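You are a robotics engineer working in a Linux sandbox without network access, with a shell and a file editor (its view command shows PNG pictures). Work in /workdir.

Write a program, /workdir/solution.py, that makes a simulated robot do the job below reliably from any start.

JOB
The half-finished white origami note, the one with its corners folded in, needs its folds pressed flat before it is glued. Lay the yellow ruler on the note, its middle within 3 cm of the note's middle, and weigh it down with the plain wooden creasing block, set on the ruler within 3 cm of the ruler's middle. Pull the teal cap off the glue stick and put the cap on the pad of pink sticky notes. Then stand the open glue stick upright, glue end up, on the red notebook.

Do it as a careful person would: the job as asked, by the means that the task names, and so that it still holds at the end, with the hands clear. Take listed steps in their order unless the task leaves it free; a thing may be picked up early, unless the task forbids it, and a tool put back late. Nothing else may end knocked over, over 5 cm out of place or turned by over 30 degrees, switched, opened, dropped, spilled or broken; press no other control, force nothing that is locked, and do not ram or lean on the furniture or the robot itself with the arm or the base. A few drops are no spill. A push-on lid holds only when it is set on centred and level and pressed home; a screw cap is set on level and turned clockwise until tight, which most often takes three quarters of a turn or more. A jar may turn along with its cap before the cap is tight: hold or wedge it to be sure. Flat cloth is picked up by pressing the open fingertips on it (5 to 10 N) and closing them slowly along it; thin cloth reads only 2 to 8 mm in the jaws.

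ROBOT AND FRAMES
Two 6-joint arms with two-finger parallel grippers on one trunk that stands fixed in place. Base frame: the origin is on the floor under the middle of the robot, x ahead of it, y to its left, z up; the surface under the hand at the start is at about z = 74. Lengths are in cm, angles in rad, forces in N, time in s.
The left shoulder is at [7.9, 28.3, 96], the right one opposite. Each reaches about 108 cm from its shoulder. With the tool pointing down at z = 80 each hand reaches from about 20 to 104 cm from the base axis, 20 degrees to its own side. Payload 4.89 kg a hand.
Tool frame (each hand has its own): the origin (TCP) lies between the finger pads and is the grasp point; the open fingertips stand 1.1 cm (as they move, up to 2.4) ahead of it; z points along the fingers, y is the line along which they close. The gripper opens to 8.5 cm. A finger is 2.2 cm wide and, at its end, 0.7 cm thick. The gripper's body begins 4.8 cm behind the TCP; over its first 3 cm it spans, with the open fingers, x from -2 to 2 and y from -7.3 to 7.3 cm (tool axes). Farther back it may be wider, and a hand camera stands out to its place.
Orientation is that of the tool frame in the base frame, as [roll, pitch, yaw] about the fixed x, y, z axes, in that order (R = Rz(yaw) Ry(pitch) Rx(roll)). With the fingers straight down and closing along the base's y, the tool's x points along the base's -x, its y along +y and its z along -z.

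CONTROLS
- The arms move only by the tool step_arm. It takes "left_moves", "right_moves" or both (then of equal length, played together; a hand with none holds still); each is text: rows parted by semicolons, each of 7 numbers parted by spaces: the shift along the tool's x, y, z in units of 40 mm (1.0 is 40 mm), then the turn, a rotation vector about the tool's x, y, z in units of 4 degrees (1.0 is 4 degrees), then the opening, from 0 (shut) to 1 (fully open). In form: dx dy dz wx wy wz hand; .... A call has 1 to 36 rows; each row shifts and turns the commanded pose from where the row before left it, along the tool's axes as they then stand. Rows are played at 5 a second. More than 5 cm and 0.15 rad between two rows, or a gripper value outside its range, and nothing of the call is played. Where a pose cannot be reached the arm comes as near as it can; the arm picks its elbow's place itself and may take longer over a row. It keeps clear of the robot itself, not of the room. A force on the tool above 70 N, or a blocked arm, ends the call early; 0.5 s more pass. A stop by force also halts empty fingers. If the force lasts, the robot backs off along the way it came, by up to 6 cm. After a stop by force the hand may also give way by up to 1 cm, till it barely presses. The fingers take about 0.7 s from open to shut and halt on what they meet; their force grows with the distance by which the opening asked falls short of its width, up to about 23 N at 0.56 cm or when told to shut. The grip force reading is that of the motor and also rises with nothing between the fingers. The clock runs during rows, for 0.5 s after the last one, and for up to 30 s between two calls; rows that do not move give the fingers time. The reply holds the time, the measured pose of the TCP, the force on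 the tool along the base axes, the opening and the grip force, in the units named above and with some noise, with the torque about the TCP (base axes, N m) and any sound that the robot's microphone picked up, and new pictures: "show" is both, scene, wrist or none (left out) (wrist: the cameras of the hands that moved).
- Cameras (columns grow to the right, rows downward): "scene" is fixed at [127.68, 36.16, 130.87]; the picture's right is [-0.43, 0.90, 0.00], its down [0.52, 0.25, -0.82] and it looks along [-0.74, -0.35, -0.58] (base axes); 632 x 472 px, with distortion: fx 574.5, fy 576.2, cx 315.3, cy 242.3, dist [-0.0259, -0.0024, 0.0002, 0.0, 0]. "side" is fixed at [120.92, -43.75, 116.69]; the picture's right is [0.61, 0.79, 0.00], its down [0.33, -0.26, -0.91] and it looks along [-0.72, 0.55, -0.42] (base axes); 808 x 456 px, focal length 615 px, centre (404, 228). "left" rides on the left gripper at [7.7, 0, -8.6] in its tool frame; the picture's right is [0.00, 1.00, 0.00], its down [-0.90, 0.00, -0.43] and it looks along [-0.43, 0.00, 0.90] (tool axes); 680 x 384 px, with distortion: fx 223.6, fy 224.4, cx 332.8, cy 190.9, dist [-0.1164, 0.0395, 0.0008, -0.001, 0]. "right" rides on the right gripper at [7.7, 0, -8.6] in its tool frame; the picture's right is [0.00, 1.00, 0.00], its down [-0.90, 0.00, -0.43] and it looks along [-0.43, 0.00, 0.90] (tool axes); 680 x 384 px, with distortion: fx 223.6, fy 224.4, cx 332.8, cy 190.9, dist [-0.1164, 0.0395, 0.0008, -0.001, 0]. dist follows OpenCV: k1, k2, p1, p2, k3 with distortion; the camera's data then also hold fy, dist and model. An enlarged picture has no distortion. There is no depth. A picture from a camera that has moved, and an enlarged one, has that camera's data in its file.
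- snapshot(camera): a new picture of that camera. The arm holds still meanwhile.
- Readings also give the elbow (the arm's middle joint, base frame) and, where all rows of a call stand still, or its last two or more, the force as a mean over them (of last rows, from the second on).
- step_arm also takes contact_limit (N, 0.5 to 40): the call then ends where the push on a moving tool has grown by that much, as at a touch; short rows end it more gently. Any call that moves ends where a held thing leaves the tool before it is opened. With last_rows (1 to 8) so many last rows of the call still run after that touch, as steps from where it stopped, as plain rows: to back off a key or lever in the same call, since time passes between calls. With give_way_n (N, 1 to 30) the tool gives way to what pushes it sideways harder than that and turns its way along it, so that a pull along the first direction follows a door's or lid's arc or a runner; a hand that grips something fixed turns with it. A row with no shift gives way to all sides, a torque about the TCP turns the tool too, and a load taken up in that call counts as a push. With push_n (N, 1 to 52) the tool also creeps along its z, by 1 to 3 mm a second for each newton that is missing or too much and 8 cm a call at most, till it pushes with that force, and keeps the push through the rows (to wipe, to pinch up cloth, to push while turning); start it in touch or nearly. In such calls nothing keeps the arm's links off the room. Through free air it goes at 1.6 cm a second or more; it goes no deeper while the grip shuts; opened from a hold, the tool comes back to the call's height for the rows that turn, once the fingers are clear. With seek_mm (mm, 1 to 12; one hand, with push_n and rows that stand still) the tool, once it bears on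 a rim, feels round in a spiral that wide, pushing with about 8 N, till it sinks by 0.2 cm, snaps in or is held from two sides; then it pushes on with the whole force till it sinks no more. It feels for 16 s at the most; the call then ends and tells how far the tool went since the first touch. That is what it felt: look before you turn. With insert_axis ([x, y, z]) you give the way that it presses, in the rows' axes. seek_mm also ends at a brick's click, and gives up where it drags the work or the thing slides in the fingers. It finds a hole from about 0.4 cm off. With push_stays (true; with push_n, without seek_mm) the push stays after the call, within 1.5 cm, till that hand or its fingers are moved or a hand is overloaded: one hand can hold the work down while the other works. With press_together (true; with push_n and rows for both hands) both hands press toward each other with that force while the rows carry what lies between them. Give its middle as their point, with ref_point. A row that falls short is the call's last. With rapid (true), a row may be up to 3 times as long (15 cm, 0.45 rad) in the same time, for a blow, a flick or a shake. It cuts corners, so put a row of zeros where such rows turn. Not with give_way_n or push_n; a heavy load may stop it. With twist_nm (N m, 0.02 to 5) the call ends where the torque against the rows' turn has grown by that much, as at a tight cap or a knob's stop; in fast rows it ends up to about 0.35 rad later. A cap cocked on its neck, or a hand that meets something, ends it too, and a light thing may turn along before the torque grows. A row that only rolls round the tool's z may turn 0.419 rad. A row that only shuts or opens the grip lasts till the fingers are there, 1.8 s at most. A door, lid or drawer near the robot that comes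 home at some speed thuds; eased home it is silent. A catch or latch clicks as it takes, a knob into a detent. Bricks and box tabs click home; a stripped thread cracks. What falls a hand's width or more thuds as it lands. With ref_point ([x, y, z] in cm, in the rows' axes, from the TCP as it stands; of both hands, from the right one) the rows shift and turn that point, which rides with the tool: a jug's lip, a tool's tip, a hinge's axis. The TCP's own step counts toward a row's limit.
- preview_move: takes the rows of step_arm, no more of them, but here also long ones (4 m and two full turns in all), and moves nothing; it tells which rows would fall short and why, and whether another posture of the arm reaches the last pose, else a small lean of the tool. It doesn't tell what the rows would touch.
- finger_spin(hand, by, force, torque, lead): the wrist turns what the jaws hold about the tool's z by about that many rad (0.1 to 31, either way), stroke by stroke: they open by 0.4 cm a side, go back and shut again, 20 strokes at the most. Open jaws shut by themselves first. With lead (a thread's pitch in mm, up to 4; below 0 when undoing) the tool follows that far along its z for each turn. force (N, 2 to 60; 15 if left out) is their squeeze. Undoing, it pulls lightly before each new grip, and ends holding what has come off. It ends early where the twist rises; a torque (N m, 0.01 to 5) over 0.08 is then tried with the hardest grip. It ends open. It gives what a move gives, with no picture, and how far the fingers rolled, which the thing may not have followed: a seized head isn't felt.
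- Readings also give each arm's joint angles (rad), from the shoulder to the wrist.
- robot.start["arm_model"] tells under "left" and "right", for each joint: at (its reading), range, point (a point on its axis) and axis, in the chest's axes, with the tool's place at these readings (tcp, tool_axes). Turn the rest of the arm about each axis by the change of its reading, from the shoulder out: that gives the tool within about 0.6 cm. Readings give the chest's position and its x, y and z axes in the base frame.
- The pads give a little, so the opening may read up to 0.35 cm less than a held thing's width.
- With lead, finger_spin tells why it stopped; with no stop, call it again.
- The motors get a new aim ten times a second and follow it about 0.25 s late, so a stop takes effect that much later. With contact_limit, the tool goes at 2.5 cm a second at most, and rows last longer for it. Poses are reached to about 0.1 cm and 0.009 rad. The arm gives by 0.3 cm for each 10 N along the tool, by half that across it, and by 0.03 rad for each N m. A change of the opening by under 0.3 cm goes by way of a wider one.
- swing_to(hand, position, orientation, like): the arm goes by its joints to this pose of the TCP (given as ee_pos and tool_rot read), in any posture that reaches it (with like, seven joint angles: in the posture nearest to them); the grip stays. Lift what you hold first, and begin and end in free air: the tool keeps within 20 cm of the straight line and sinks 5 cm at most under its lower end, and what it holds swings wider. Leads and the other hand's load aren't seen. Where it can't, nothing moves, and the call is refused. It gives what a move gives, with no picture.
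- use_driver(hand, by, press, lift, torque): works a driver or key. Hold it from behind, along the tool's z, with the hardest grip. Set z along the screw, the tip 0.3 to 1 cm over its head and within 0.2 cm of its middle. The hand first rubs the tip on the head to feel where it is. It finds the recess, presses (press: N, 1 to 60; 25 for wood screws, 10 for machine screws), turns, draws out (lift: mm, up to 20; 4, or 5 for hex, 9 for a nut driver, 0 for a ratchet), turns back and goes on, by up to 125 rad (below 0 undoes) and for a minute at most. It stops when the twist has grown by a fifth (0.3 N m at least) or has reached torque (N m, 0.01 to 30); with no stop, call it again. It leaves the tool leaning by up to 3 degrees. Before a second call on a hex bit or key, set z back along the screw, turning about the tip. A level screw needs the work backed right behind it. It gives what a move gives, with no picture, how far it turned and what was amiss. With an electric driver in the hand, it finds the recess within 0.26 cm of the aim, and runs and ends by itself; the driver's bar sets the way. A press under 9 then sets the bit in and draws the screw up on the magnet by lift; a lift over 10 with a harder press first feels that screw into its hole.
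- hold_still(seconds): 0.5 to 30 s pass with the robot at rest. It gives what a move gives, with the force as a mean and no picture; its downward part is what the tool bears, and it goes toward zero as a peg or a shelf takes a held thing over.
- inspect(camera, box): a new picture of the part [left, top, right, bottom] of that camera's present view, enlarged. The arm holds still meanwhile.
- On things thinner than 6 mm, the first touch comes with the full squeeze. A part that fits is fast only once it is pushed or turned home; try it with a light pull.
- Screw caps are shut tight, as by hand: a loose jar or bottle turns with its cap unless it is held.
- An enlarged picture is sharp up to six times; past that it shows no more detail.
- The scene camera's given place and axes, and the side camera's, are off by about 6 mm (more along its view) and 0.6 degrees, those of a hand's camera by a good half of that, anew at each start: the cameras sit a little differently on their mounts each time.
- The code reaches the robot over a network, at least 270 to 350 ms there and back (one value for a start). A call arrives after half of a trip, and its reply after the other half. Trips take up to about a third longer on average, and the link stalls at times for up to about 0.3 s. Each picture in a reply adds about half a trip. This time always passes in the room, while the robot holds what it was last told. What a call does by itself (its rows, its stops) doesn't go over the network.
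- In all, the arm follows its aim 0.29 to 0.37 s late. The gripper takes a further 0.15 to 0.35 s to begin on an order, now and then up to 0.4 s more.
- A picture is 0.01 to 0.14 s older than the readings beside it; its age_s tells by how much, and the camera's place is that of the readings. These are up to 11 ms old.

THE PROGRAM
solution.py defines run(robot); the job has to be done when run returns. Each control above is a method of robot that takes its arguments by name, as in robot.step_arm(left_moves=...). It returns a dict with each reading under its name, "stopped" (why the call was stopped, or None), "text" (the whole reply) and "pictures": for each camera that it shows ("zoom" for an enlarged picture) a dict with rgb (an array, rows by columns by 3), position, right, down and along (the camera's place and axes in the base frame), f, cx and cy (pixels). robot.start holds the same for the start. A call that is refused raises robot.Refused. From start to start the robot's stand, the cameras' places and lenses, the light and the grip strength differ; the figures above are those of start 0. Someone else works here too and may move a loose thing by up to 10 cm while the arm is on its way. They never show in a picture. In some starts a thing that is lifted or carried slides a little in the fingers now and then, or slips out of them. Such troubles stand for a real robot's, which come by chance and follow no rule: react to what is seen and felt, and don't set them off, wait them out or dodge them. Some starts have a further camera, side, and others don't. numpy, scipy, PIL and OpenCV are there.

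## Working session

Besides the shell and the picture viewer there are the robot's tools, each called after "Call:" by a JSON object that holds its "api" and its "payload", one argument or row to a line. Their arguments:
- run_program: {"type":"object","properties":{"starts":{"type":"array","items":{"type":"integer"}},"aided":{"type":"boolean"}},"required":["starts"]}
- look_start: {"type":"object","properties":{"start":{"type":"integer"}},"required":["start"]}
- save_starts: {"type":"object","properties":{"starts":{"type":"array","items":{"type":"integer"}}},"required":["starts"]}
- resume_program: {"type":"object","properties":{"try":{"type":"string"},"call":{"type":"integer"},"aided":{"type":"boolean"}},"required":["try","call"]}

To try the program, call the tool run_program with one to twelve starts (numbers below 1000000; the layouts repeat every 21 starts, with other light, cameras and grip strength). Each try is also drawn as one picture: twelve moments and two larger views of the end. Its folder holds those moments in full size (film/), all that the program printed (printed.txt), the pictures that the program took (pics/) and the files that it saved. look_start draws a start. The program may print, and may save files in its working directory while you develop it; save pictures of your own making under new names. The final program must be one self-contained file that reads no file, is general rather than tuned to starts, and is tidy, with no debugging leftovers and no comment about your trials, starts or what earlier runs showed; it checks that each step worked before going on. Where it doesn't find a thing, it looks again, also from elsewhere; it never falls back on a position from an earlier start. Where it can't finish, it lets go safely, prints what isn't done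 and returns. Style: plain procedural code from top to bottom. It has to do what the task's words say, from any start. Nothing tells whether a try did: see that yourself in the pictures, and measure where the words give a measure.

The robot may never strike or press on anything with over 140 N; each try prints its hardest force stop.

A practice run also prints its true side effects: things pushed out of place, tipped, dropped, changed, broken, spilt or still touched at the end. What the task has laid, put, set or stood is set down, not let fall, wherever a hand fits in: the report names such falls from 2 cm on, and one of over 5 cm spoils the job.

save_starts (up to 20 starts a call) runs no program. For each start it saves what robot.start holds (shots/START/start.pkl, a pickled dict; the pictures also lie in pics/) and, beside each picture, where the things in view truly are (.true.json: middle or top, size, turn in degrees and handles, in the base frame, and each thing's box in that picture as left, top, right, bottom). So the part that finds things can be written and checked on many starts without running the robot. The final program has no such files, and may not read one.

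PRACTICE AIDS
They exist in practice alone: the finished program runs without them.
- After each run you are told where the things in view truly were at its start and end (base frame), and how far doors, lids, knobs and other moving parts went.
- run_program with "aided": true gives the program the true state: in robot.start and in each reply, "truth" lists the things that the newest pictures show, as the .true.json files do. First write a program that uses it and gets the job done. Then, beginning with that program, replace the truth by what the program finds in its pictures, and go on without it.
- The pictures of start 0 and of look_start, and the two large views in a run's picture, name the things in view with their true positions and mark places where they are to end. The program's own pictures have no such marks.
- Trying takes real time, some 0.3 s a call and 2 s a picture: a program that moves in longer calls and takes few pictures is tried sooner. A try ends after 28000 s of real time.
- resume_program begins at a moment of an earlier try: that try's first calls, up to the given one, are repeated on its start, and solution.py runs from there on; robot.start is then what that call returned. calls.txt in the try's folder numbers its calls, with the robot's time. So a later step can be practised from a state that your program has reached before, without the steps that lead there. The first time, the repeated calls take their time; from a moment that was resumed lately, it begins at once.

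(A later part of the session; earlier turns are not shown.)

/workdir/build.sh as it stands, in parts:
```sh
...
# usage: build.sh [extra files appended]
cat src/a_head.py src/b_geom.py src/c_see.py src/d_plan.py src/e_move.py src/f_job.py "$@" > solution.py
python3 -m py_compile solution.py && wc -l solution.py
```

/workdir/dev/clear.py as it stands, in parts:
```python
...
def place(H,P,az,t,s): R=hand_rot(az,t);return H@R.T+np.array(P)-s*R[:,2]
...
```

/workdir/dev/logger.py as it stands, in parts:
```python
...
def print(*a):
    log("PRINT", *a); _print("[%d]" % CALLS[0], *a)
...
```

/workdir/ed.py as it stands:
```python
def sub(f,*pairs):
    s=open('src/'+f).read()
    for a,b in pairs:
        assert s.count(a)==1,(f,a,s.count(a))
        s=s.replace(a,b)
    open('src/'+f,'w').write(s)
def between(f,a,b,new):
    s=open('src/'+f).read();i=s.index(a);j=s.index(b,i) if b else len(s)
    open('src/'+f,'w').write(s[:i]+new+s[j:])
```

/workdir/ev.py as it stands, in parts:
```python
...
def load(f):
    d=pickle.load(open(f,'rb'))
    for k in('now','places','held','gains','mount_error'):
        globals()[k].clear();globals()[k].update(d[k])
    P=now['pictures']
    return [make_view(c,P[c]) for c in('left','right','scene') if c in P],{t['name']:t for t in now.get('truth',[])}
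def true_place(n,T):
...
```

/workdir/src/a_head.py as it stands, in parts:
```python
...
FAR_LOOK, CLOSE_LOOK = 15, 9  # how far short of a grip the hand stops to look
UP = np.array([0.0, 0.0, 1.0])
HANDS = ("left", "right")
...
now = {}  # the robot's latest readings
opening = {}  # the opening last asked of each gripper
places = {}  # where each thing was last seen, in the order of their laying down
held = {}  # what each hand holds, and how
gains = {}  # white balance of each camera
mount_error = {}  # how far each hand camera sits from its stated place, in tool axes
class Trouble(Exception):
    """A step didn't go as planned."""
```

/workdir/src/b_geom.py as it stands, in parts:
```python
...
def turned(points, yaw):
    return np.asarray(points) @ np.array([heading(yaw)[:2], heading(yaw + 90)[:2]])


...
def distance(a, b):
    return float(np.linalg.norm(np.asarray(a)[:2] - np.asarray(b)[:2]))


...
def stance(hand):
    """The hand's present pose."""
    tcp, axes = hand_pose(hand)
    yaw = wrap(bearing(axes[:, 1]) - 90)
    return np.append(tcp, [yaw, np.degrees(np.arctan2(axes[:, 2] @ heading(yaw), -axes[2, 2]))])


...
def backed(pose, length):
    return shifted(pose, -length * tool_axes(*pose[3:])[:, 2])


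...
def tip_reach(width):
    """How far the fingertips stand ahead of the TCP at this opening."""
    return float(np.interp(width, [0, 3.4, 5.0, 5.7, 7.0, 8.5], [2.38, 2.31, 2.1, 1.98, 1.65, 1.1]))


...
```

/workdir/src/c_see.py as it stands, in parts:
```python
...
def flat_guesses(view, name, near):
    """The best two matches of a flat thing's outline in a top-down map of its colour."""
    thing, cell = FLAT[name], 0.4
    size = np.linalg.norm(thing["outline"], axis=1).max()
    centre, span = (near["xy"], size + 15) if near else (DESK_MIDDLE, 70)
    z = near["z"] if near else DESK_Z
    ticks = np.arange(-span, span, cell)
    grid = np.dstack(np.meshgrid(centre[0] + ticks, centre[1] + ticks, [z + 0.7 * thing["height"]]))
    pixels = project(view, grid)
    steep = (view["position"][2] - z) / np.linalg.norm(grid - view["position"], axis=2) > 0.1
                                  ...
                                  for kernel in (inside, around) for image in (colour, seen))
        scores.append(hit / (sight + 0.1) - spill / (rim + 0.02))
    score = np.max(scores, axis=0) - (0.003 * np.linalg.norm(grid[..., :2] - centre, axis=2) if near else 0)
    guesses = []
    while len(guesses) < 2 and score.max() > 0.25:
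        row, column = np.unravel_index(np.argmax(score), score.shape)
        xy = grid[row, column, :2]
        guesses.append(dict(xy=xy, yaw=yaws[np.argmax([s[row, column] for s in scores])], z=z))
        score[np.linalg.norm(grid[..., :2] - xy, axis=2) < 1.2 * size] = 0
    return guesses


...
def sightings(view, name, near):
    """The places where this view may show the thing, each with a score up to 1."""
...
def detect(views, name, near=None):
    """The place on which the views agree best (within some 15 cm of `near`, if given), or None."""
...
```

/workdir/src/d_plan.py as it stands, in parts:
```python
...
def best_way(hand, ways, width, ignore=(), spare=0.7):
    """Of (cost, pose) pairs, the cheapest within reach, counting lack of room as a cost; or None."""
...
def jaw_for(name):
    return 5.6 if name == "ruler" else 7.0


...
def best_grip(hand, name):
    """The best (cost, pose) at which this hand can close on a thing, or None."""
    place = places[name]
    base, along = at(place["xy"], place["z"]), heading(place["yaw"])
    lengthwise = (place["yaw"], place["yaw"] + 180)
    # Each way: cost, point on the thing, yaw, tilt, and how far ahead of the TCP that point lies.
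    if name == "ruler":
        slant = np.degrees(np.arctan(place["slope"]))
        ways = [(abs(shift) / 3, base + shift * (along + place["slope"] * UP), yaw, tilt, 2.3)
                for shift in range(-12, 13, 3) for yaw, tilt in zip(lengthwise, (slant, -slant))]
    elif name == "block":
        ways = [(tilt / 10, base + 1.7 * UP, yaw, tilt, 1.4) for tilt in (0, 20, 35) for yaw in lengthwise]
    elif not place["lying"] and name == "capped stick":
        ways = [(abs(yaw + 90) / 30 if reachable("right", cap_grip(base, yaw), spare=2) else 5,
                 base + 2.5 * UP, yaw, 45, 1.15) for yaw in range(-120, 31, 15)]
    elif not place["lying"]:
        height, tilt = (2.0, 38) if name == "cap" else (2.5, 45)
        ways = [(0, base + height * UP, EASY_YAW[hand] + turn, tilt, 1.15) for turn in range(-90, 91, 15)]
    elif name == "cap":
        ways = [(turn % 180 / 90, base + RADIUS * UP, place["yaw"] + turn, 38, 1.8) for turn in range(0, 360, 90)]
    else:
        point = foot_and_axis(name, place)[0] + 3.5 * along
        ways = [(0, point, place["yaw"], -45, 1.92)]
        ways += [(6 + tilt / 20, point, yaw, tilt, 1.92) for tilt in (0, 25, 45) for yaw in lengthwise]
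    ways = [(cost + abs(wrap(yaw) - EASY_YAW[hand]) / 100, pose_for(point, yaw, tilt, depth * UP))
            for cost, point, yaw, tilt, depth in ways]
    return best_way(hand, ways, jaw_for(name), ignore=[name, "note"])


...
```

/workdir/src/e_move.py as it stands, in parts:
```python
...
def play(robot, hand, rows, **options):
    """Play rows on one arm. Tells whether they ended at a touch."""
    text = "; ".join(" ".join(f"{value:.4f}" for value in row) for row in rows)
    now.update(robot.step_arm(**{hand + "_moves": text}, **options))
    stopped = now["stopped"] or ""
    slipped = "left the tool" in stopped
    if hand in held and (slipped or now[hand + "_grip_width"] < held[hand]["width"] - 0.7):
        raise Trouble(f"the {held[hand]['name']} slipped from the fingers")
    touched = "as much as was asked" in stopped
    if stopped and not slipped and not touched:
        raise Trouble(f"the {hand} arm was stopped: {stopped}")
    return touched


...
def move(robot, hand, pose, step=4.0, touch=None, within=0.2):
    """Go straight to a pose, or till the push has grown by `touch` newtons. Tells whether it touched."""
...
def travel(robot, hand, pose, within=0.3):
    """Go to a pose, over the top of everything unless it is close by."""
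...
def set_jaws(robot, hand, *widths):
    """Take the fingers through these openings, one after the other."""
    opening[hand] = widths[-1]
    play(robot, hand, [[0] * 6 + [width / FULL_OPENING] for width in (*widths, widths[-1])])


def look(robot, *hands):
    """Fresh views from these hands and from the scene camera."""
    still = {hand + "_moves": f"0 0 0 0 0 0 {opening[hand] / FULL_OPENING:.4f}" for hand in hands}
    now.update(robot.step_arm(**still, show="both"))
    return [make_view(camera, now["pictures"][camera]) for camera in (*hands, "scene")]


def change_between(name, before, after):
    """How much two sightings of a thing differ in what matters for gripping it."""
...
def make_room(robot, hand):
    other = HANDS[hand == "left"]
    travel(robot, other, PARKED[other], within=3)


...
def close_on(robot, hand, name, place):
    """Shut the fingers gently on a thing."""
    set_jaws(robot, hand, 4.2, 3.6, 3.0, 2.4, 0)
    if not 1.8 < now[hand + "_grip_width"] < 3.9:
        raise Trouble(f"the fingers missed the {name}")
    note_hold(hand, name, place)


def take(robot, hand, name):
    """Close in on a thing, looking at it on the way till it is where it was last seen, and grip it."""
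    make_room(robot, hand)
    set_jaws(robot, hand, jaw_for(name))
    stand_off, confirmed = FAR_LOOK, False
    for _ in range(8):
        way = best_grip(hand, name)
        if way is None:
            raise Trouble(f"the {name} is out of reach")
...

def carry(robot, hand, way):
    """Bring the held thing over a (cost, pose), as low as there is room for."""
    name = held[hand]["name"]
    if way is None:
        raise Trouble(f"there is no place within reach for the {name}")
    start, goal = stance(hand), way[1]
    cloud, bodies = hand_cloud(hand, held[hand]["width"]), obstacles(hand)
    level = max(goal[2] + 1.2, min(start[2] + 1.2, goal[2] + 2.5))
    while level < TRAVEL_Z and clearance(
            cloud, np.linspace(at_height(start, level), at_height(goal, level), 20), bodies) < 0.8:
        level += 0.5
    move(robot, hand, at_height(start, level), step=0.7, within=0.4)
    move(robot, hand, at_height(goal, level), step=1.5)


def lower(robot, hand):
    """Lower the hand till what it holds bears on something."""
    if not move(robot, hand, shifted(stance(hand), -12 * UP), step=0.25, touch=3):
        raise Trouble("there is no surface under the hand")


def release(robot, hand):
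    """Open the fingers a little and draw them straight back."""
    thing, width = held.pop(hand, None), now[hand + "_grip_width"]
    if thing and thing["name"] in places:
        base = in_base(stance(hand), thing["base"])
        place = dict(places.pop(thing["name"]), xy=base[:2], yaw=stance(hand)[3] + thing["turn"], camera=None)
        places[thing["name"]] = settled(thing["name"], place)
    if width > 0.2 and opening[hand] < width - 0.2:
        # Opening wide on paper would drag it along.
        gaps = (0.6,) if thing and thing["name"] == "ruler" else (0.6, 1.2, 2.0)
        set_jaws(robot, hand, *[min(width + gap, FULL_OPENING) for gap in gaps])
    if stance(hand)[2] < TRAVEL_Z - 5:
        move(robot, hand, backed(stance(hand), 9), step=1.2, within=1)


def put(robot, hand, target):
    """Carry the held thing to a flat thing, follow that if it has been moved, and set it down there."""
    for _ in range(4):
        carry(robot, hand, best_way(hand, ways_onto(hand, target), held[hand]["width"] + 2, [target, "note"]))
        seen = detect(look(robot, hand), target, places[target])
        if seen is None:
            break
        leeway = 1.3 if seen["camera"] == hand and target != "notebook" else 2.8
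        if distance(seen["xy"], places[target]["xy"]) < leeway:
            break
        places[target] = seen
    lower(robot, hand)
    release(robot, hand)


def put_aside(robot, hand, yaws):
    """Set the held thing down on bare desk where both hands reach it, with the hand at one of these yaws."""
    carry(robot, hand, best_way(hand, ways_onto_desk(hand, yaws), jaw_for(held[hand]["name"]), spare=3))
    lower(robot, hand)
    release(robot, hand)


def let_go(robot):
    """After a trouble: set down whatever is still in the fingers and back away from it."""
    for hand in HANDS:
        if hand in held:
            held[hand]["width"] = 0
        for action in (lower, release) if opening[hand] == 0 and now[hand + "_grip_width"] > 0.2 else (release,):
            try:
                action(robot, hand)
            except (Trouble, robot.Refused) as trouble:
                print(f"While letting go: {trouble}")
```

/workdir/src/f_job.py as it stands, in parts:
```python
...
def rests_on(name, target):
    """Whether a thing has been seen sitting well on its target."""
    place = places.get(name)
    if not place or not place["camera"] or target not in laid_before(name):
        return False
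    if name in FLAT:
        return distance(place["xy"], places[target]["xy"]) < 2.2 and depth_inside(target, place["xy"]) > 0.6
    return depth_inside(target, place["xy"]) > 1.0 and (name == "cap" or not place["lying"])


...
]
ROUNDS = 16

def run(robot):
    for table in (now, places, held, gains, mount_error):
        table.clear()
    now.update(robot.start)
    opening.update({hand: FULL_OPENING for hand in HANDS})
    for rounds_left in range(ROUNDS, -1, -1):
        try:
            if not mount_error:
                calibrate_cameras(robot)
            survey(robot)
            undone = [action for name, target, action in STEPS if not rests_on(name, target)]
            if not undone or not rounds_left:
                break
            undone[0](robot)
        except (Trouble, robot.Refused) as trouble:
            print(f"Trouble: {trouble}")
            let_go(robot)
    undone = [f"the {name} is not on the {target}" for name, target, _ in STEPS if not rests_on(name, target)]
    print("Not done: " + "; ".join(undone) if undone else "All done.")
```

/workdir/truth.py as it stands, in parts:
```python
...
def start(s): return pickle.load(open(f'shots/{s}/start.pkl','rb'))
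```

```bash
cd /workdir; python3 - <<'E'
from ed import *
sub('c_see.py',('''    """The best two matches of a flat thing's outline in a top-down map of its colour."""''','''    """The last known place, and the best two matches of the outline in a top-down map of its colour."""'''),
('''        score[np.linalg.norm(grid[..., :2] - xy, axis=2) < 1.2 * size] = 0
    return guesses
''','''        score[np.linalg.norm(grid[..., :2] - xy, axis=2) < 1.2 * size] = 0
    return guesses + [dict(xy=near["xy"], yaw=near["yaw"], z=z)] if near else guesses
'''))
sub('d_plan.py',('''        ways = [(tilt / 10, base + 1.7 * UP, yaw, tilt, 1.4) for tilt in (0, 20, 35) for yaw in lengthwise]
''','''        ways = [(tilt / 10, base + (0.35 + tilt / 55) * UP, yaw, tilt, 2.3) for tilt in (0, 20, 35) for yaw in lengthwise]
'''),
('''    return best_way(hand, ways, jaw_for(name), ignore=[name, "note"])
''','''    ways = [(cost + sum(2 for failed in failed_grips if np.abs(failed - pose).max() < 3), pose) for cost, pose in ways]
    return best_way(hand, ways, jaw_for(name), ignore=[name, "note"])
'''))
sub('a_head.py',('''gains = {}''','''dropped = set()  # things that were not set down, but fell
failed_grips = []  # poses at which taking hold didn't work
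gains = {}'''))
between('e_move.py','def take(','def carry(','''def aim_at(robot, hand, name):
    """Close in on a thing till two looks agree on its place. Gives the pose at which to grip it."""
    stand_off, steady = FAR_LOOK, False
    for _ in range(8):
        way = best_grip(hand, name)
        if way is None:
            raise Trouble(f"the {name} is out of reach")
        travel(robot, hand, backed(way[1], stand_off), within=0.2 if steady else 0.4)
        if steady:
            return way[1]
        seen = detect(look(robot, hand), name, places[name])
        if seen is None:
            break
        change, places[name] = change_between(name, places[name], seen), seen
        steady = stand_off == CLOSE_LOOK and change < 0.8 and seen["camera"] == hand
        stand_off = FAR_LOOK if change > 2 else CLOSE_LOOK
        if change > 2:
            move(robot, hand, backed(way[1], FAR_LOOK), within=1)
    failed_grips.append(way[1])
    raise Trouble(f"no steady sight of the {name}")


def take(robot, hand, name):
    """Grip a thing, after a last look that it is still between the fingers."""
    make_room(robot, hand)
    set_jaws(robot, hand, jaw_for(name))
    pose = aim_at(robot, hand, name)
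    places[name]["camera"] = None
    failed_grips.append(pose)
    if move(robot, hand, backed(pose, 1.0 if name == "ruler" else 0), step=1.0, touch=5):
        raise Trouble(f"the fingers met something beside the {name}")
    if name == "ruler":
        # The fingertips come forward as they shut: feel for the surface and leave room for that.
        move(robot, hand, backed(pose, -1.5), step=0.2, touch=3)
        move(robot, hand, backed(stance(hand), tip_reach(3.4) - tip_reach(opening[hand])), within=0.1)
    seen = detect(look(robot, hand), name, places[name])
    if seen and seen["backing"] > 0.35 and 2 < distance(seen["xy"], places[name]["xy"]):
        places[name] = seen
        raise Trouble(f"the {name} has been moved")
    close_on(robot, hand, name, places[name])
    failed_grips.pop()
    dropped.add(name)


''')
sub('e_move.py',('''    level = max(goal[2] + 1.2, min(start[2] + 1.2, goal[2] + 2.5))
''','''    level = max(goal[2] + 2.2, min(start[2] + 1.5, goal[2] + 3.5))
'''),
('''        places[target] = seen
    lower(robot, hand)
    release(robot, hand)
''','''        places[target] = seen
    set_down(robot, hand)
'''),
('''spare=3))
    lower(robot, hand)
    release(robot, hand)
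''','''spare=3))
    set_down(robot, hand)
'''),
('''def put(robot''','''def set_down(robot, hand):
    lower(robot, hand)
    dropped.discard(held[hand]["name"])
    release(robot, hand)


def put(robot'''))
between('e_move.py','def let_go',None,'''def let_go(robot):
    """After a trouble: set down whatever is still in the fingers and back away from it."""
    for hand in HANDS:
        if hand in held:
            held[hand]["width"] = 0
        for action in (lower_if_laden, release):
            try:
                action(robot, hand)
            except (Trouble, robot.Refused) as trouble:
                print(f"While letting go: {trouble}")
''')
sub('e_move.py',('''def let_go''','''def lower_if_laden(robot, hand):
    if opening[hand] == 0:
        set_jaws(robot, hand, 0, 0)
        if now[hand + "_grip_width"] > 0.2:
            lower(robot, hand)


def let_go'''),
('''    if hand in held and (slipped or now[hand + "_grip_width"] < held[hand]["width"] - 0.7):
''','''    if held.get(hand, {}).get("width") and (slipped or now[hand + "_grip_width"] < held[hand]["width"] - 0.7):
'''))
sub('f_job.py',('''    """Whether a thing has been seen sitting well on its target."""''','''    """Whether a thing was set down on its target and has been seen sitting well there."""'''),
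('''not place["camera"] or target''','''not place["camera"] or name in dropped or target'''),
('''    for table in (now, places, held, gains, mount_error):''','''    for table in (now, places, held, dropped, failed_grips, gains, mount_error):'''),
('''camera=None)


def calibrate''','''camera=None)
    dropped.add("cap")


def calibrate'''),
('ROUNDS = 16','ROUNDS = 24'))
sub('a_head.py',('''dropped = set()  # things that were not set down, but fell''','''dropped = set()  # things that were taken up and have not been set down since'''))
E
sed -i 's/\bdropped\b/unset/g' src/e_move.py src/f_job.py src/a_head.py; sed -i 's/\bunset\b/taken_up/g' src/*.py; grep -n "taken_up" src/*.py | cut -c1-120
./build.sh dev/logger.py
cat > t5.py <<'E'
from ev import *
for s,ks in ((5,(27,32,36,40,49)),(8,(30,34,38,40,65,70,78,103,111,115,117))):
  for k in ks:
    V,T=load('runs/006_start%d/look%03d.pkl'%(s,k));n='ruler'
    tp=true_place(n,T)
    near=dict(places[n],xy=tp['xy']+[.3,-.3]) if k!=27 else places[n]
    p=detect(V,n,near)
    print(s,k,p and '%s %s s%.2f b%.2f'%(turned(p['xy']-tp['xy'],-tp['yaw']),p['camera'],p['score'],p['backing']),' || ',' | '.join(' '.join('%.1f/%.2f'%(distance(q['xy'],tp['xy']),q['score']) for q in sightings(v,n,near)) for v in V))
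E
python3 t5.py
```

```text
src/a_head.py:77:taken_up = set()  # things that were taken up and have not been set down since
src/e_move.py:145:    taken_up.add(name)
src/e_move.py:186:    taken_up.discard(held[hand]["name"])
src/f_job.py:13:    taken_up.add("cap")
src/f_job.py:54:    if not place or not place["camera"] or name in taken_up or target not in laid_before(name):
src/f_job.py:142:    for table in (now, places, held, taken_up, failed_grips, gains, mount_error):
1090 solution.py
5 27 [-0.15 -0.09] scene s0.75 b0.44  ||   |  | 0.2/0.75 18.7/0.60 9.2/0.67
5 32 [-13.42   0.19] right s0.62 b0.42  ||  13.4/0.62 0.4/0.60 | 
5 36 [-0.34 -0.07] right s0.45 b0.69  ||  0.4/0.45 0.4/0.45 | 0.3/0.75 18.7/0.67 0.3/0.75
5 40 [-14.21   0.24] right s0.64 b0.44  ||  14.2/0.64 0.3/0.61 | 
5 49 [-17.74   0.26] right s0.62 b0.42  ||  17.7/0.62 0.6/0.54 0.2/0.59 | 
8 30 [0.17 0.04] right s0.76 b1.09  ||  6.1/0.77 0.2/0.76 | 0.4/0.85 0.4/0.85
8 34 [-0.03 -0.01] right s0.72 b1.03  ||  0.0/0.72 16.3/0.35 0.0/0.72 | 0.4/0.85 0.4/0.85
8 38 [0.18 0.02] right s0.83 b1.15  ||  2.2/0.83 0.2/0.83 | 0.4/0.85 0.4/0.85
8 40 [0.09 0.04] right s0.79 b1.12  ||  8.8/0.66 7.3/0.55 0.1/0.79 | 0.5/0.84 0.5/0.86
8 65 [0.49 0.09] right s0.79 b1.09  ||  5.8/0.79 0.5/0.79 | 0.4/0.83 0.4/0.82
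8 70 [-0.02  0.1 ] right s0.79 b1.09  ||  9.6/0.72 5.8/0.57 0.1/0.79 | 0.4/0.83 0.4/0.82
8 78 [0.18 0.09] right s0.80 b1.10  ||  3.3/0.84 0.2/0.80 | 0.4/0.83 0.4/0.82
8 103 [0.14 0.1 ] right s0.73 b1.00  ||  8.4/0.71 5.7/0.54 0.2/0.73 | 0.5/0.78 0.5/0.78
8 111 [0.05 0.11] right s0.74 b1.01  ||  5.8/0.74 0.1/0.74 | 0.5/0.79 0.5/0.78
8 115 [0.13 0.1 ] right s0.75 b1.03  ||  4.6/0.80 0.2/0.75 | 0.5/0.79 0.5/0.79
8 117 [-0.07  0.1 ] right s0.66 b0.93  ||  0.2/0.66 16.5/0.42 0.1/0.66 | 0.5/0.79 0.5/0.79
```

```bash
cd /workdir && ls && wc -l src/* && cat build.sh && cat src/a_head* src/b_geom*
```

```text
__pycache__
build.sh
cam.py
data.py
dev
ed.py
ev.py
evalp.py
kin.py
m_left.png
m_right.png
m_scene.png
m_side.png
mont.py
pics
reg.py
runs
shots
slides.py
solution.py
src
start0
t1.py
t2.py
t3.py
t4.py
t5.py
truth.py
v.png
v2.png
   84 src/a_head.py
  155 src/b_geom.py
  286 src/c_see.py
  123 src/d_plan.py
  226 src/e_move.py
  159 src/f_job.py
 1033 total
#!/bin/sh
# usage: build.sh [extra files appended]
cat src/a_head.py src/b_geom.py src/c_see.py src/d_plan.py src/e_move.py src/f_job.py "$@" > solution.py
python3 -m py_compile solution.py && wc -l solution.py
"""Weigh the folded note down with ruler and block, uncap the glue stick, put cap and stick away.

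Lengths are in cm and angles in degrees, in the robot's base frame. A thing's place is a dict with
xy, yaw, z (height of its underside) and, for round things, lying; for the ruler, slope.
A hand's pose is an array of x, y, z, yaw and tilt (see tool_axes).
"""
import itertools

import cv2
import numpy as np
from scipy.optimize import minimize
from scipy.spatial import ConvexHull
from scipy.spatial.transform import Rotation

DESK_Z = 74.0
DESK_MIDDLE = np.array([75.0, 0.0])
TRAVEL_Z = 95.0
FULL_OPENING = 8.5
FAR_LOOK, CLOSE_LOOK = 15, 9  # how far short of a grip the hand stops to look
UP = np.array([0.0, 0.0, 1.0])
HANDS = ("left", "right")


def rectangle(length, width):
    return np.array([[-1, -1], [1, -1], [1, 1], [-1, 1]]) * [length / 2, width / 2]


NOTE_OUTLINE = np.array([[-14, -6.6], [14, -6.6], [14, -1], [3.3, 9.6], [-3.3, 9.6], [-14, -1]])
FLAP_HEIGHT = 2.1

# Flat things: outline about the middle, height, colour, and the turn after which they look the same.
FLAT = {
    "note": dict(outline=NOTE_OUTLINE, height=0.2, colour="white", period=360),
    "notebook": dict(outline=rectangle(21.0, 15.5), height=1.3, colour="red", period=180),
    "pad": dict(outline=rectangle(7.6, 7.6), height=1.0, colour="pink", period=90),
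    "ruler": dict(outline=rectangle(31.2, 3.4), height=0.35, colour="yellow", period=180),
    "block": dict(outline=rectangle(8.3, 3.1), height=2.3, colour="wood", period=180),
}

# Round things: sections (from, to, radius, colour) along the axis, starting at the foot.
RADIUS = 1.25
ROUND = {
    "capped stick": [(0, 1.0, 1.2, "teal"), (1.0, 6.6, RADIUS, "pale"), (6.6, 9.7, RADIUS, "teal")],
    "open stick": [(0, 1.0, 1.2, "teal"), (1.0, 6.6, RADIUS, "pale"), (6.6, 9.0, 1.0, "pale")],
    "cap": [(0, 3.1, RADIUS, "teal")],
}

# Colours: ranges of hue (-90 to 270), saturation and value. A second range is the colour in glare.
ANY = (-999, 999)
COLOURS = {
    "yellow": [((41, 70), (0.36, 2), (0.12, 2)), ((47, 70), (0.17, 2), (0.85, 2))],
    "wood": [((28, 42), (0.2, 0.66), (0.12, 2)), ((30, 46), (0.13, 0.4), (0.85, 2))],
    "white": [(ANY, (-1, 0.14), (0.5, 2))],
    "pink": [((-80, -2), (0.04, 0.42), (0.3, 2)), (ANY, (-1, 0.13), (0.97, 2))],
    "red": [((-18, 9.5), (0.16, 2), (0.06, 2))],
    "teal": [((160, 205), (0.16, 2), (0.03, 2))],
    "pale": [(ANY, (-1, 0.48), (0.1, 2))],
}
FLOOR_TINT = np.array([1.015, 1.005, 0.98], np.float32)

STICKS = ("capped stick", "open stick")
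CAP_GRIP_HEIGHT = 8.6

# Poses of the hands: out of the other one's way, and for looking over the desk.
PARKED = {"left": (60, 48, 102, 0, 0), "right": (60, -45, 102, 0, 0)}
VIEWPOINTS = [
    {"left": (74, 26, 102, 0, 0), "right": (80, -12, 102, 0, 0)},
    {"left": (62, 36, 100, -25, 5), "right": (64, -14, 100, 25, 5)},
    {"left": (86, 18, 98, -15, 10), "right": (86, -24, 98, 15, 10)},
]
EASY_YAW = {"left": -35, "right": 20}

now = {}  # the robot's latest readings
opening = {}  # the opening last asked of each gripper
places = {}  # where each thing was last seen, in the order of their laying down
held = {}  # what each hand holds, and how
taken_up = set()  # things that were taken up and have not been set down since
failed_grips = []  # poses at which taking hold didn't work
gains = {}  # white balance of each camera
mount_error = {}  # how far each hand camera sits from its stated place, in tool axes


class Trouble(Exception):
    """A step didn't go as planned."""


# ---------------------------------------------------------------- geometry

def heading(yaw):
    return np.array([np.cos(np.radians(yaw)), np.sin(np.radians(yaw)), 0.0])


def bearing(vector):
    return np.degrees(np.arctan2(vector[1], vector[0]))


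def wrap(angle, period=360):
    return (angle + period / 2) % period - period / 2


def turned(points, yaw):
    return np.asarray(points) @ np.array([heading(yaw)[:2], heading(yaw + 90)[:2]])


def at(xy, z):
    return np.array([xy[0], xy[1], z], float)


def distance(a, b):
    return float(np.linalg.norm(np.asarray(a)[:2] - np.asarray(b)[:2]))


def corners(xs, ys, zs):
    return np.array(list(itertools.product(xs, ys, zs)), float)


def tool_axes(yaw, tilt=0.0):
    """Fingers pointing down, leant toward `yaw` by `tilt`, closing across `yaw`."""
    z = np.sin(np.radians(tilt)) * heading(yaw) - np.cos(np.radians(tilt)) * UP
    y = heading(yaw + 90)
    return np.column_stack([np.cross(y, z), y, z])


def hand_pose(hand):
    return np.array(now[hand + "_ee_pos"], float), Rotation.from_euler("xyz", now[hand + "_tool_rot"]).as_matrix()


def stance(hand):
    """The hand's present pose."""
    tcp, axes = hand_pose(hand)
    yaw = wrap(bearing(axes[:, 1]) - 90)
    return np.append(tcp, [yaw, np.degrees(np.arctan2(axes[:, 2] @ heading(yaw), -axes[2, 2]))])


def pose_for(point, yaw, tilt, offset):
    """The pose that brings `offset` (in tool axes) to `point`."""
    return np.append(point - tool_axes(yaw, tilt) @ offset, [wrap(yaw), tilt])


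def in_base(pose, points):
    return pose[:3] + points @ tool_axes(*pose[3:]).T


def shifted(pose, shift):
    return pose + np.append(shift, [0, 0])


def backed(pose, length):
    return shifted(pose, -length * tool_axes(*pose[3:])[:, 2])


def at_height(pose, z):
    return shifted(pose, (z - pose[2]) * UP)


def tip_reach(width):
    """How far the fingertips stand ahead of the TCP at this opening."""
    return float(np.interp(width, [0, 3.4, 5.0, 5.7, 7.0, 8.5], [2.38, 2.31, 2.1, 1.98, 1.65, 1.1]))


def gripper_parts(width):
    """Convex pieces of the fingers and the palm, in tool axes."""
    half, tip = width / 2, tip_reach(width)
    pad = corners((-1.1, 1.1), (half, half + 1.3), (tip, tip - 3.8))
    links = np.vstack([corners((-1.7, 1.7), (half - 0.2, half + 3.3), (tip - 4.0, tip - 5.0)),
                       corners((-1.9, 1.9), (0.7, 7.0), (-7.6,))])
    palm = corners((-1.3, 1.3), (-3, 3), (-5.4, -8))
    return [pad, pad * [1, -1, 1], links, links * [1, -1, 1], palm]


def wrist_parts():
    """Convex pieces of the hand's camera, its plug and the gripper's body, in tool axes."""
    return [corners((6.6, 9.8), (-1.4, 1.4), (-8.1, -11.3)), corners((-5.3, -3.1), (-1.3, 1.3), (-8.3, -12.1)),
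            corners((-3.7, 3.7), (-3.7, 3.7), (-9.8, -20))]


def footprint(name, place):
    return (turned(FLAT[name]["outline"], place["yaw"]) + place["xy"]).astype(np.float32)


def body_parts(name, place):
    """Convex pieces (corner points, colour) of a thing at a place."""
    if name in FLAT:
        thing = FLAT[name]
        bottom = np.column_stack([footprint(name, place), place["z"] + place.get("slope", 0) * thing["outline"][:, 0]])
        return [(np.vstack([bottom, bottom + thing["height"] * UP]), thing["colour"])]
    foot, axis = foot_and_axis(name, place)
    across = heading(place["yaw"] + 90)
    angles = np.linspace(0, 2 * np.pi, 16, endpoint=False)[:, None]
    ring = np.cos(angles) * across + np.sin(angles) * np.cross(axis, across)
    return [(np.vstack([foot + start * axis + radius * ring, foot + end * axis + radius * ring]), colour)
            for start, end, radius, colour in ROUND[name]]


def foot_and_axis(name, place):
    if not place["lying"]:
        return at(place["xy"], place["z"]), UP
    axis = heading(place["yaw"])
    return at(place["xy"], place["z"] + RADIUS) - axis * ROUND[name][-1][1] / 2, axis


def depth_inside(name, xy):
    """Distance of a point from the edge of a flat thing: positive inside, negative outside."""
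    return cv2.pointPolygonTest(footprint(name, places[name]), (float(xy[0]), float(xy[1])), True)


def laid_before(name):
    return list(itertools.takewhile(lambda other: other != name, places))


def support_z(name, xy):
    """Height of the surface that this thing would rest on here."""
    return max([places[other]["z"] + FLAT[other]["height"] for other in laid_before(name)
                if other in FLAT and depth_inside(other, xy) > 0], default=DESK_Z)


def settled(name, place):
    """The place at the height of what is under it. The ruler may lie aslant on something."""
    if name != "ruler":
        return dict(place, z=support_z(name, place["xy"]))
    marks = np.linspace(*np.sort(FLAT[name]["outline"][:2, 0]), 21)
    heights = np.array([max(support_z(name, place["xy"] + turned([mark, side], place["yaw"])) for side in (-1, 1))
                        for mark in marks])
    z, slope = min(((max(heights - slope * marks), slope) for slope in np.linspace(-0.16, 0.16, 33)),
                   key=lambda line: line[0] + 0.1 * abs(line[1]))
    return dict(place, z=z, slope=slope)


def arm_chain(hand, joints):
    """TCP, tool axes, joint points and joint axes at these joint angles."""
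    model = now["arm_model"][hand]
    turn, shift = np.array(now["chest axes"], float).T, np.array(now["chest position"], float)
    points, axes = [], []
    for point, axis, rest, angle in zip(np.array(model["point"]), np.array(model["axis"]), model["at"], joints):
        points.append(turn @ point + shift)
        axes.append(turn @ axis)
        joint = cv2.Rodrigues(axis * (angle - rest))[0]
        turn, shift = turn @ joint, shift + turn @ (point - joint @ point)
    return turn @ model["tcp"] + shift, turn @ np.array(model["tool_axes"]).T, np.array(points), np.array(axes)
```

```bash
cd /workdir && cat src/c_see*
```

```text
# ---------------------------------------------------------------- seeing

def project(view, points):
    """Pixels of base-frame points; points behind the camera land far outside the picture."""
    local = (np.asarray(points) - view["position"]) @ view["axes"]
    pixels = view["centre"] + view["f"] * local[..., :2] / np.maximum(local[..., 2:], 0.5)
    return np.where(local[..., 2:] > 0.5, pixels, -9999.0).astype(np.float32)


def back_project(view, pixel, z):
    ray = view["axes"] @ np.append((np.asarray(pixel) - view["centre"]) / view["f"], 1)
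    return (view["position"] + ray * (z - view["position"][2]) / min(ray[2], -1e-3))[:2]


def sample(image, pixels):
    grid = np.asarray(pixels, np.float32)
    if grid.ndim == 2:
        return cv2.remap(image, grid[None], None, cv2.INTER_LINEAR)[0]
    return cv2.remap(image, grid, None, cv2.INTER_LINEAR)


def white_balance(rgb):
    """Gains that give the room's grey floor and walls their own tint."""
    pixels = rgb.reshape(-1, 3).astype(np.float32)
    top, low = pixels.max(1), pixels.min(1)
    grey = pixels[(top > 40) & (top < 235) & (low > 0.75 * top)]
    if len(grey) < 2000:
        return np.ones(3, np.float32)
    return FLOOR_TINT * np.median(grey.mean(1, keepdims=True) / grey, axis=0)


def make_view(camera, picture):
    """A picture freed of distortion and colour cast, with a mask of what the robot doesn't hide."""
    margin = 20
    height, width = picture["rgb"].shape[:2]
    f, cx, cy = picture["f"], picture["cx"], picture["cy"]
    lens = np.array([[f, 0, cx], [0, picture.get("fy", f), cy], [0, 0, 1]])
    pinhole = np.array([[f, 0, cx + margin], [0, f, cy + margin], [0, 0, 1]])
    maps = cv2.initUndistortRectifyMap(lens, np.array(picture.get("dist", np.zeros(5)), float), None, pinhole,
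                                       (width + 2 * margin, height + 2 * margin), cv2.CV_32FC1)
    raw = picture["rgb"].astype(np.float32) / 255
    gain = gains.setdefault(camera, white_balance(picture["rgb"]))
    raw *= 1 + (gain - 1) * np.clip((0.98 - raw.max(2, keepdims=True)) / 0.08, 0, 1)
    rgb = cv2.GaussianBlur(cv2.remap(raw, *maps, cv2.INTER_LINEAR, borderMode=cv2.BORDER_REPLICATE), (0, 0), 0.7)
    hsv = cv2.cvtColor(rgb, cv2.COLOR_RGB2HSV)
    hsv[..., 0] = (hsv[..., 0] + 90) % 360 - 90
    view = dict(camera=camera, f=f, centre=pinhole[:2, 2], position=np.array(picture["position"], float),
                axes=np.column_stack([picture["right"], picture["down"], picture["along"]]),
                tone=np.sqrt(rgb), hsv=hsv, colours={},
                free=cv2.remap(np.ones((height, width), np.float32), *maps, cv2.INTER_NEAREST))
    if camera in HANDS:
        view["hand_pose"], view["width"] = hand_pose(camera), now[camera + "_grip_width"]
        view["position"] += view["hand_pose"][1] @ mount_error.get(camera, np.zeros(3))
    mask_robot(view)
    return view


def mask_robot(view):
    for hand in HANDS:
        tcp, axes = hand_pose(hand)
        parts = gripper_parts(now[hand + "_grip_width"]) + held.get(hand, {}).get("parts", [])
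        pieces = [tcp + part @ axes.T for part in parts]
        if hand != view["camera"]:
            pieces += [tcp + part @ axes.T for part in wrist_parts()]
            joints = np.vstack([arm_chain(hand, now[hand + "_joint angles"])[2][2:], tcp - 13 * axes[:, 2]])
            ball = corners((-4, 4), (-4, 4), (-4, 4))
            for a, b in zip(joints, joints[1:]):
                pieces += [point + ball for point in np.linspace(a, b, 9)]
        for piece in pieces:
            pixels = project(view, piece)
            if pixels.min() > -9000:
                cv2.fillConvexPoly(view["free"], cv2.convexHull(pixels).astype(np.int32), 0)
    view["free"] = cv2.erode(view["free"], np.ones((5, 5), np.uint8))


def colour_map(view, colour):
    """For each pixel, from 0 to 1, how well it has this colour."""
    if colour not in view["colours"]:
        ranges = np.array(COLOURS[colour], np.float32)[:, None, None]
        inside = np.minimum(view["hsv"] - ranges[..., 0], ranges[..., 1] - view["hsv"])
        view["colours"][colour] = np.clip(inside / np.float32([5, 0.08, 0.06]) + 0.5, 0, 1).prod(3).max(0)
    return view["colours"][colour]


def visible(view, name):
    """For each pixel, how far it can tell anything about this thing, which others may lie on."""
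    result = view["free"]
    for other, colour in (("ruler", "yellow"), ("block", "wood"), ("cap", "teal")):
        if name in FLAT and other in places and name in laid_before(other) \
                and depth_inside(name, places[other]["xy"]) > -(15 if other == "ruler" else 4):
            cover = cv2.morphologyEx(colour_map(view, colour), cv2.MORPH_OPEN, np.ones((5, 5), np.uint8))
            result = result * (1 - cover)
    return result


def calibrate(hand, views):
    """Find where the hand's camera really sits, from the outlines of its own fingertips."""
    steps = np.linspace(0.1, 0.9, 9)[:, None]
    edges = []
    for view in views:
        tcp, axes = view["hand_pose"]
        half, tip = view["width"] / 2, tip_reach(view["width"])
        path = np.array([[1.1, half + 0.72, tip], [1.1, half, tip], [-1.1, half, tip], [-1.1, half, tip - 3.4]])
        for side in (-1, 1):
            for a, b in zip(path * [1, side, 1], path[1:] * [1, side, 1]):
                points = tcp + (a + steps * (b - a)) @ axes.T
                along = np.diff(project(view, points[[0, -1]]), axis=0)[0]
                outward = side * np.array([-along[1], along[0]]) / np.linalg.norm(along)
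                edges.append((view, points, outward))

    def contrast(shifts, gap):
        total = -0.1 * len(edges) * (shifts ** 2).sum(1)
        for view, points, outward in edges:
            pixels = project(view, points - (shifts @ view["hand_pose"][1].T)[:, None])
            rise = (sample(view["tone"], pixels + gap * outward) - sample(view["tone"], pixels - gap * outward))[..., 0]
            total = total + (rise / (np.abs(rise) + 0.2)).mean(1)
        return total

    best = np.zeros(3)
    for span, gap in ((1.2, 3.0), (0.3, 1.5), (0.08, 1.5)):
        shifts = best + corners(*[np.linspace(-span, span, 17)] * 3)
        best = shifts[np.argmax(contrast(shifts, gap))]
    mount_error[hand] = best
    for view in views:
        view["position"] += view["hand_pose"][1] @ best


def outline_contrast(view, name, place, seen, gap):
    """How sharply the picture changes across the outline that the thing would have at this place."""
    total = 0.0
    for points, colour in body_parts(name, place):
        hull = cv2.convexHull(project(view, points))[:, 0]
        sides = np.roll(hull, -1, axis=0) - hull
        lengths = np.linalg.norm(sides, axis=1) + 1e-6
        ends = np.cumsum(lengths)
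        marks = (np.arange(240) + 0.5) / 240 * ends[-1]
        side = np.searchsorted(ends, marks)
        pixels = hull[side] + sides[side] * (1 - (ends[side] - marks) / lengths[side])[:, None]
        outward = gap * sides[side][:, ::-1] * [1, -1] / lengths[side, None]
        inner, outer = pixels - outward, pixels + outward
        change = np.linalg.norm(sample(view["tone"], inner) - sample(view["tone"], outer), axis=1)
        match = sample(colour_map(view, colour), inner) - sample(colour_map(view, colour), outer)
        total += np.mean((0.5 * match + change / (change + 0.15)) * sample(seen, inner) * sample(seen, outer))
    return total


def refine(view, name, place):
    """Shift and turn a rough place till its outline lies on the picture's edges."""
    seen = visible(view, name)
    arm = np.ptp(FLAT[name]["outline"][:, 0]) / 2 if name in FLAT else ROUND[name][-1][1] / 2

    def moved(change):
        return dict(place, xy=place["xy"] + change[:2], yaw=place["yaw"] + np.degrees(change[2] / arm))

    for gap, size in ((3.0, 0.4), (1.5, 0.15)):
        if name in FLAT:
            pixel, place = project(view, at(place["xy"], place["z"])), settled(name, place)
            place["xy"] = back_project(view, pixel, place["z"])
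        simplex = size * np.vstack([np.zeros(3), np.eye(3)])
        place = moved(minimize(lambda c: 0.01 * c @ c - outline_contrast(view, name, moved(c), seen, gap), simplex[0],
                               method="Nelder-Mead",
                               options=dict(xatol=0.02, fatol=1e-3, maxfev=120, initial_simplex=simplex)).x)
    return place


def colour_fit(view, name, place):
    """How well the thing's colours fill its outline and stop there, and how much of it is in sight."""
    parts = sorted(body_parts(name, place), key=lambda part: -np.linalg.norm(part[0].mean(0) - view["position"]))
    hulls = [cv2.convexHull(project(view, points))[:, 0] for points, _ in parts]
    low, high = np.vstack(hulls).min(0), np.vstack(hulls).max(0)
    if np.abs([low, high]).max() > 9000:
        return 0.0, 0.0
    rim = int(np.clip(view["f"] / np.linalg.norm(at(place["xy"], place["z"]) - view["position"]), 4, 12))
    left, top = np.maximum(low - rim - 1, 0).astype(int)
    right, bottom = np.minimum(high + rim + 2, view["free"].shape[::-1]).astype(int)
    if right <= left or bottom <= top:
        return 0.0, 0.0
    window = np.s_[top:bottom, left:right]
    labels = np.zeros((bottom - top, right - left), np.uint8)
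    for label, hull in enumerate(hulls, 1):
        cv2.fillConvexPoly(labels, np.round(hull - [left, top]).astype(np.int32), label)
    seen = visible(view, name)[window]
    brush = cv2.getStructuringElement(cv2.MORPH_ELLIPSE, (2 * rim + 1, 2 * rim + 1))
    fits, weights = [], []
    for label, (_, colour) in enumerate(parts, 1):
        inside = seen * (labels == label)
        around = seen * (labels == 0) * cv2.dilate(np.uint8(labels == label), brush)
        colours = colour_map(view, colour)[window]
        spill = (colours * around).sum() / (around.sum() + 1)
        fits.append((colours * inside).sum() / (inside.sum() + 1) - spill * (0.3 if colour == "pale" else 1))
        weights.append(np.sqrt(inside.sum()) + 1e-6)
    area = cv2.contourArea(cv2.convexHull(np.vstack(hulls)))
    return float(np.average(fits, weights=weights)), float((seen * (labels > 0)).sum() / (area + 1))


def flat_guesses(view, name, near):
    """The last known place, and the best two matches of the outline in a top-down map of its colour."""
    thing, cell = FLAT[name], 0.4
    size = np.linalg.norm(thing["outline"], axis=1).max()
    centre, span = (near["xy"], size + 15) if near else (DESK_MIDDLE, 70)
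    z = near["z"] if near else DESK_Z
    ticks = np.arange(-span, span, cell)
    grid = np.dstack(np.meshgrid(centre[0] + ticks, centre[1] + ticks, [z + 0.7 * thing["height"]]))
    pixels = project(view, grid)
    steep = (view["position"][2] - z) / np.linalg.norm(grid - view["position"], axis=2) > 0.1
    seen = sample(visible(view, name), pixels) * steep
    colour = sample(colour_map(view, thing["colour"]), pixels) * seen
    half = int(size / cell) + 6
    yaws, scores = np.arange(0, thing["period"], min(10, np.degrees(0.9 / size))), []
    for yaw in yaws:
        inside = np.zeros((2 * half + 1,) * 2, np.float32)
        outline = np.round((turned(thing["outline"], yaw) / cell + half) * 16).astype(np.int32)
        cv2.fillConvexPoly(inside, outline, 1, shift=4)
        around = cv2.dilate(inside, np.ones((7, 7), np.uint8)) - inside
        hit, sight, spill, rim = (cv2.filter2D(image, -1, kernel / kernel.sum(), borderType=cv2.BORDER_CONSTANT)
                                  for kernel in (inside, around) for image in (colour, seen))
        scores.append(hit / (sight + 0.1) - spill / (rim + 0.02))
    score = np.max(scores, axis=0) - (0.003 * np.linalg.norm(grid[..., :2] - centre, axis=2) if near else 0)
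    guesses = []
    while len(guesses) < 2 and score.max() > 0.25:
        row, column = np.unravel_index(np.argmax(score), score.shape)
        xy = grid[row, column, :2]
        guesses.append(dict(xy=xy, yaw=yaws[np.argmax([s[row, column] for s in scores])], z=z))
        score[np.linalg.norm(grid[..., :2] - xy, axis=2) < 1.2 * size] = 0
    return guesses + [dict(xy=near["xy"], yaw=near["yaw"], z=z)] if near else guesses


def round_guesses(view, name, near):
    """The likeliest places, standing or lying, that put a teal section on a teal patch of the picture."""
    teal = np.uint8(colour_map(view, "teal") * view["free"] > 0.5)
    _, _, stats, middles = cv2.connectedComponentsWithStats(teal)
    start, end = [section[:2] for section in ROUND[name] if section[3] == "teal"][-1]
    level, length = (start + end) / 2, ROUND[name][-1][1]
    standing, lying = [], []
    for pixel in middles[1:][stats[1:, cv2.CC_STAT_AREA] >= 8]:
        for z in DESK_Z + np.array([0, FLAT["pad"]["height"], FLAT["notebook"]["height"]]):
            standing.append(dict(xy=back_project(view, pixel, z + level), yaw=0.0, z=z, lying=False))
            xy = back_project(view, pixel, z + RADIUS)
            lying += [dict(xy=xy + (length / 2 - level) * heading(yaw)[:2], yaw=yaw, z=z, lying=True)
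                      for yaw in range(0, 360, 15)]
    if near:
        standing.append(dict(xy=near["xy"], yaw=0.0, z=support_z(name, near["xy"]), lying=False))
    centre, span = (near["xy"], 15) if near else (DESK_MIDDLE, 70)
    result = []
    for guesses in (standing, lying):
        guesses = [g for g in guesses
                   if distance(g["xy"], centre) < span and abs(support_z(name, g["xy"]) - g["z"]) < 0.25]
        fits = [colour_fit(view, name, guess) for guess in guesses]
        order = np.argsort([-fit * min(1, 2 * sight) for fit, sight in fits])
        result += [guesses[i] for i in order[:2] if fits[i][0] > 0.2]
    return result


def sightings(view, name, near):
    """The places where this view may show the thing, each with a score up to 1."""
    result = []
    for guess in (flat_guesses if name in FLAT else round_guesses)(view, name, near):
        place = refine(view, name, guess)
        fit, sight = colour_fit(view, name, place)
        score = fit * min(1, 0.6 + sight / 2) - (0.08 if place.get("lying") else 0)
        if sight > 0.15 and score > 0.25:
            span = np.linalg.norm(at(place["xy"], place["z"]) - view["position"])
            weight = ((score - 0.2) / span) ** 2 * (1 if view["camera"] in HANDS else 0.4)
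            result.append(dict(place, score=score, weight=weight, camera=view["camera"]))
    return result


def detect(views, name, near=None):
    """The place on which the views agree best (within some 15 cm of `near`, if given), or None."""
    by_view = [sorted(sightings(view, name, near), key=lambda place: -place["score"]) for view in views]

    def agreeing(place):
        alike = [[other for other in found if other.get("lying") == place.get("lying")
                  and distance(other["xy"], place["xy"]) < 2.5] for found in by_view]
        return [found[0] for found in alike if found]

    def backing(group):
        return sum((place["score"] - 0.2) * (1 if place["camera"] in HANDS else 0.8) for place in group)

    group = max(map(agreeing, itertools.chain(*by_view)), key=backing, default=[])
    if backing(group) < (0.2 if near else 0.5):
        return None
    xy = np.average([place["xy"] for place in group], axis=0, weights=[place["weight"] for place in group])
    return dict(max(group, key=lambda place: place["weight"]), xy=xy, backing=backing(group))
```

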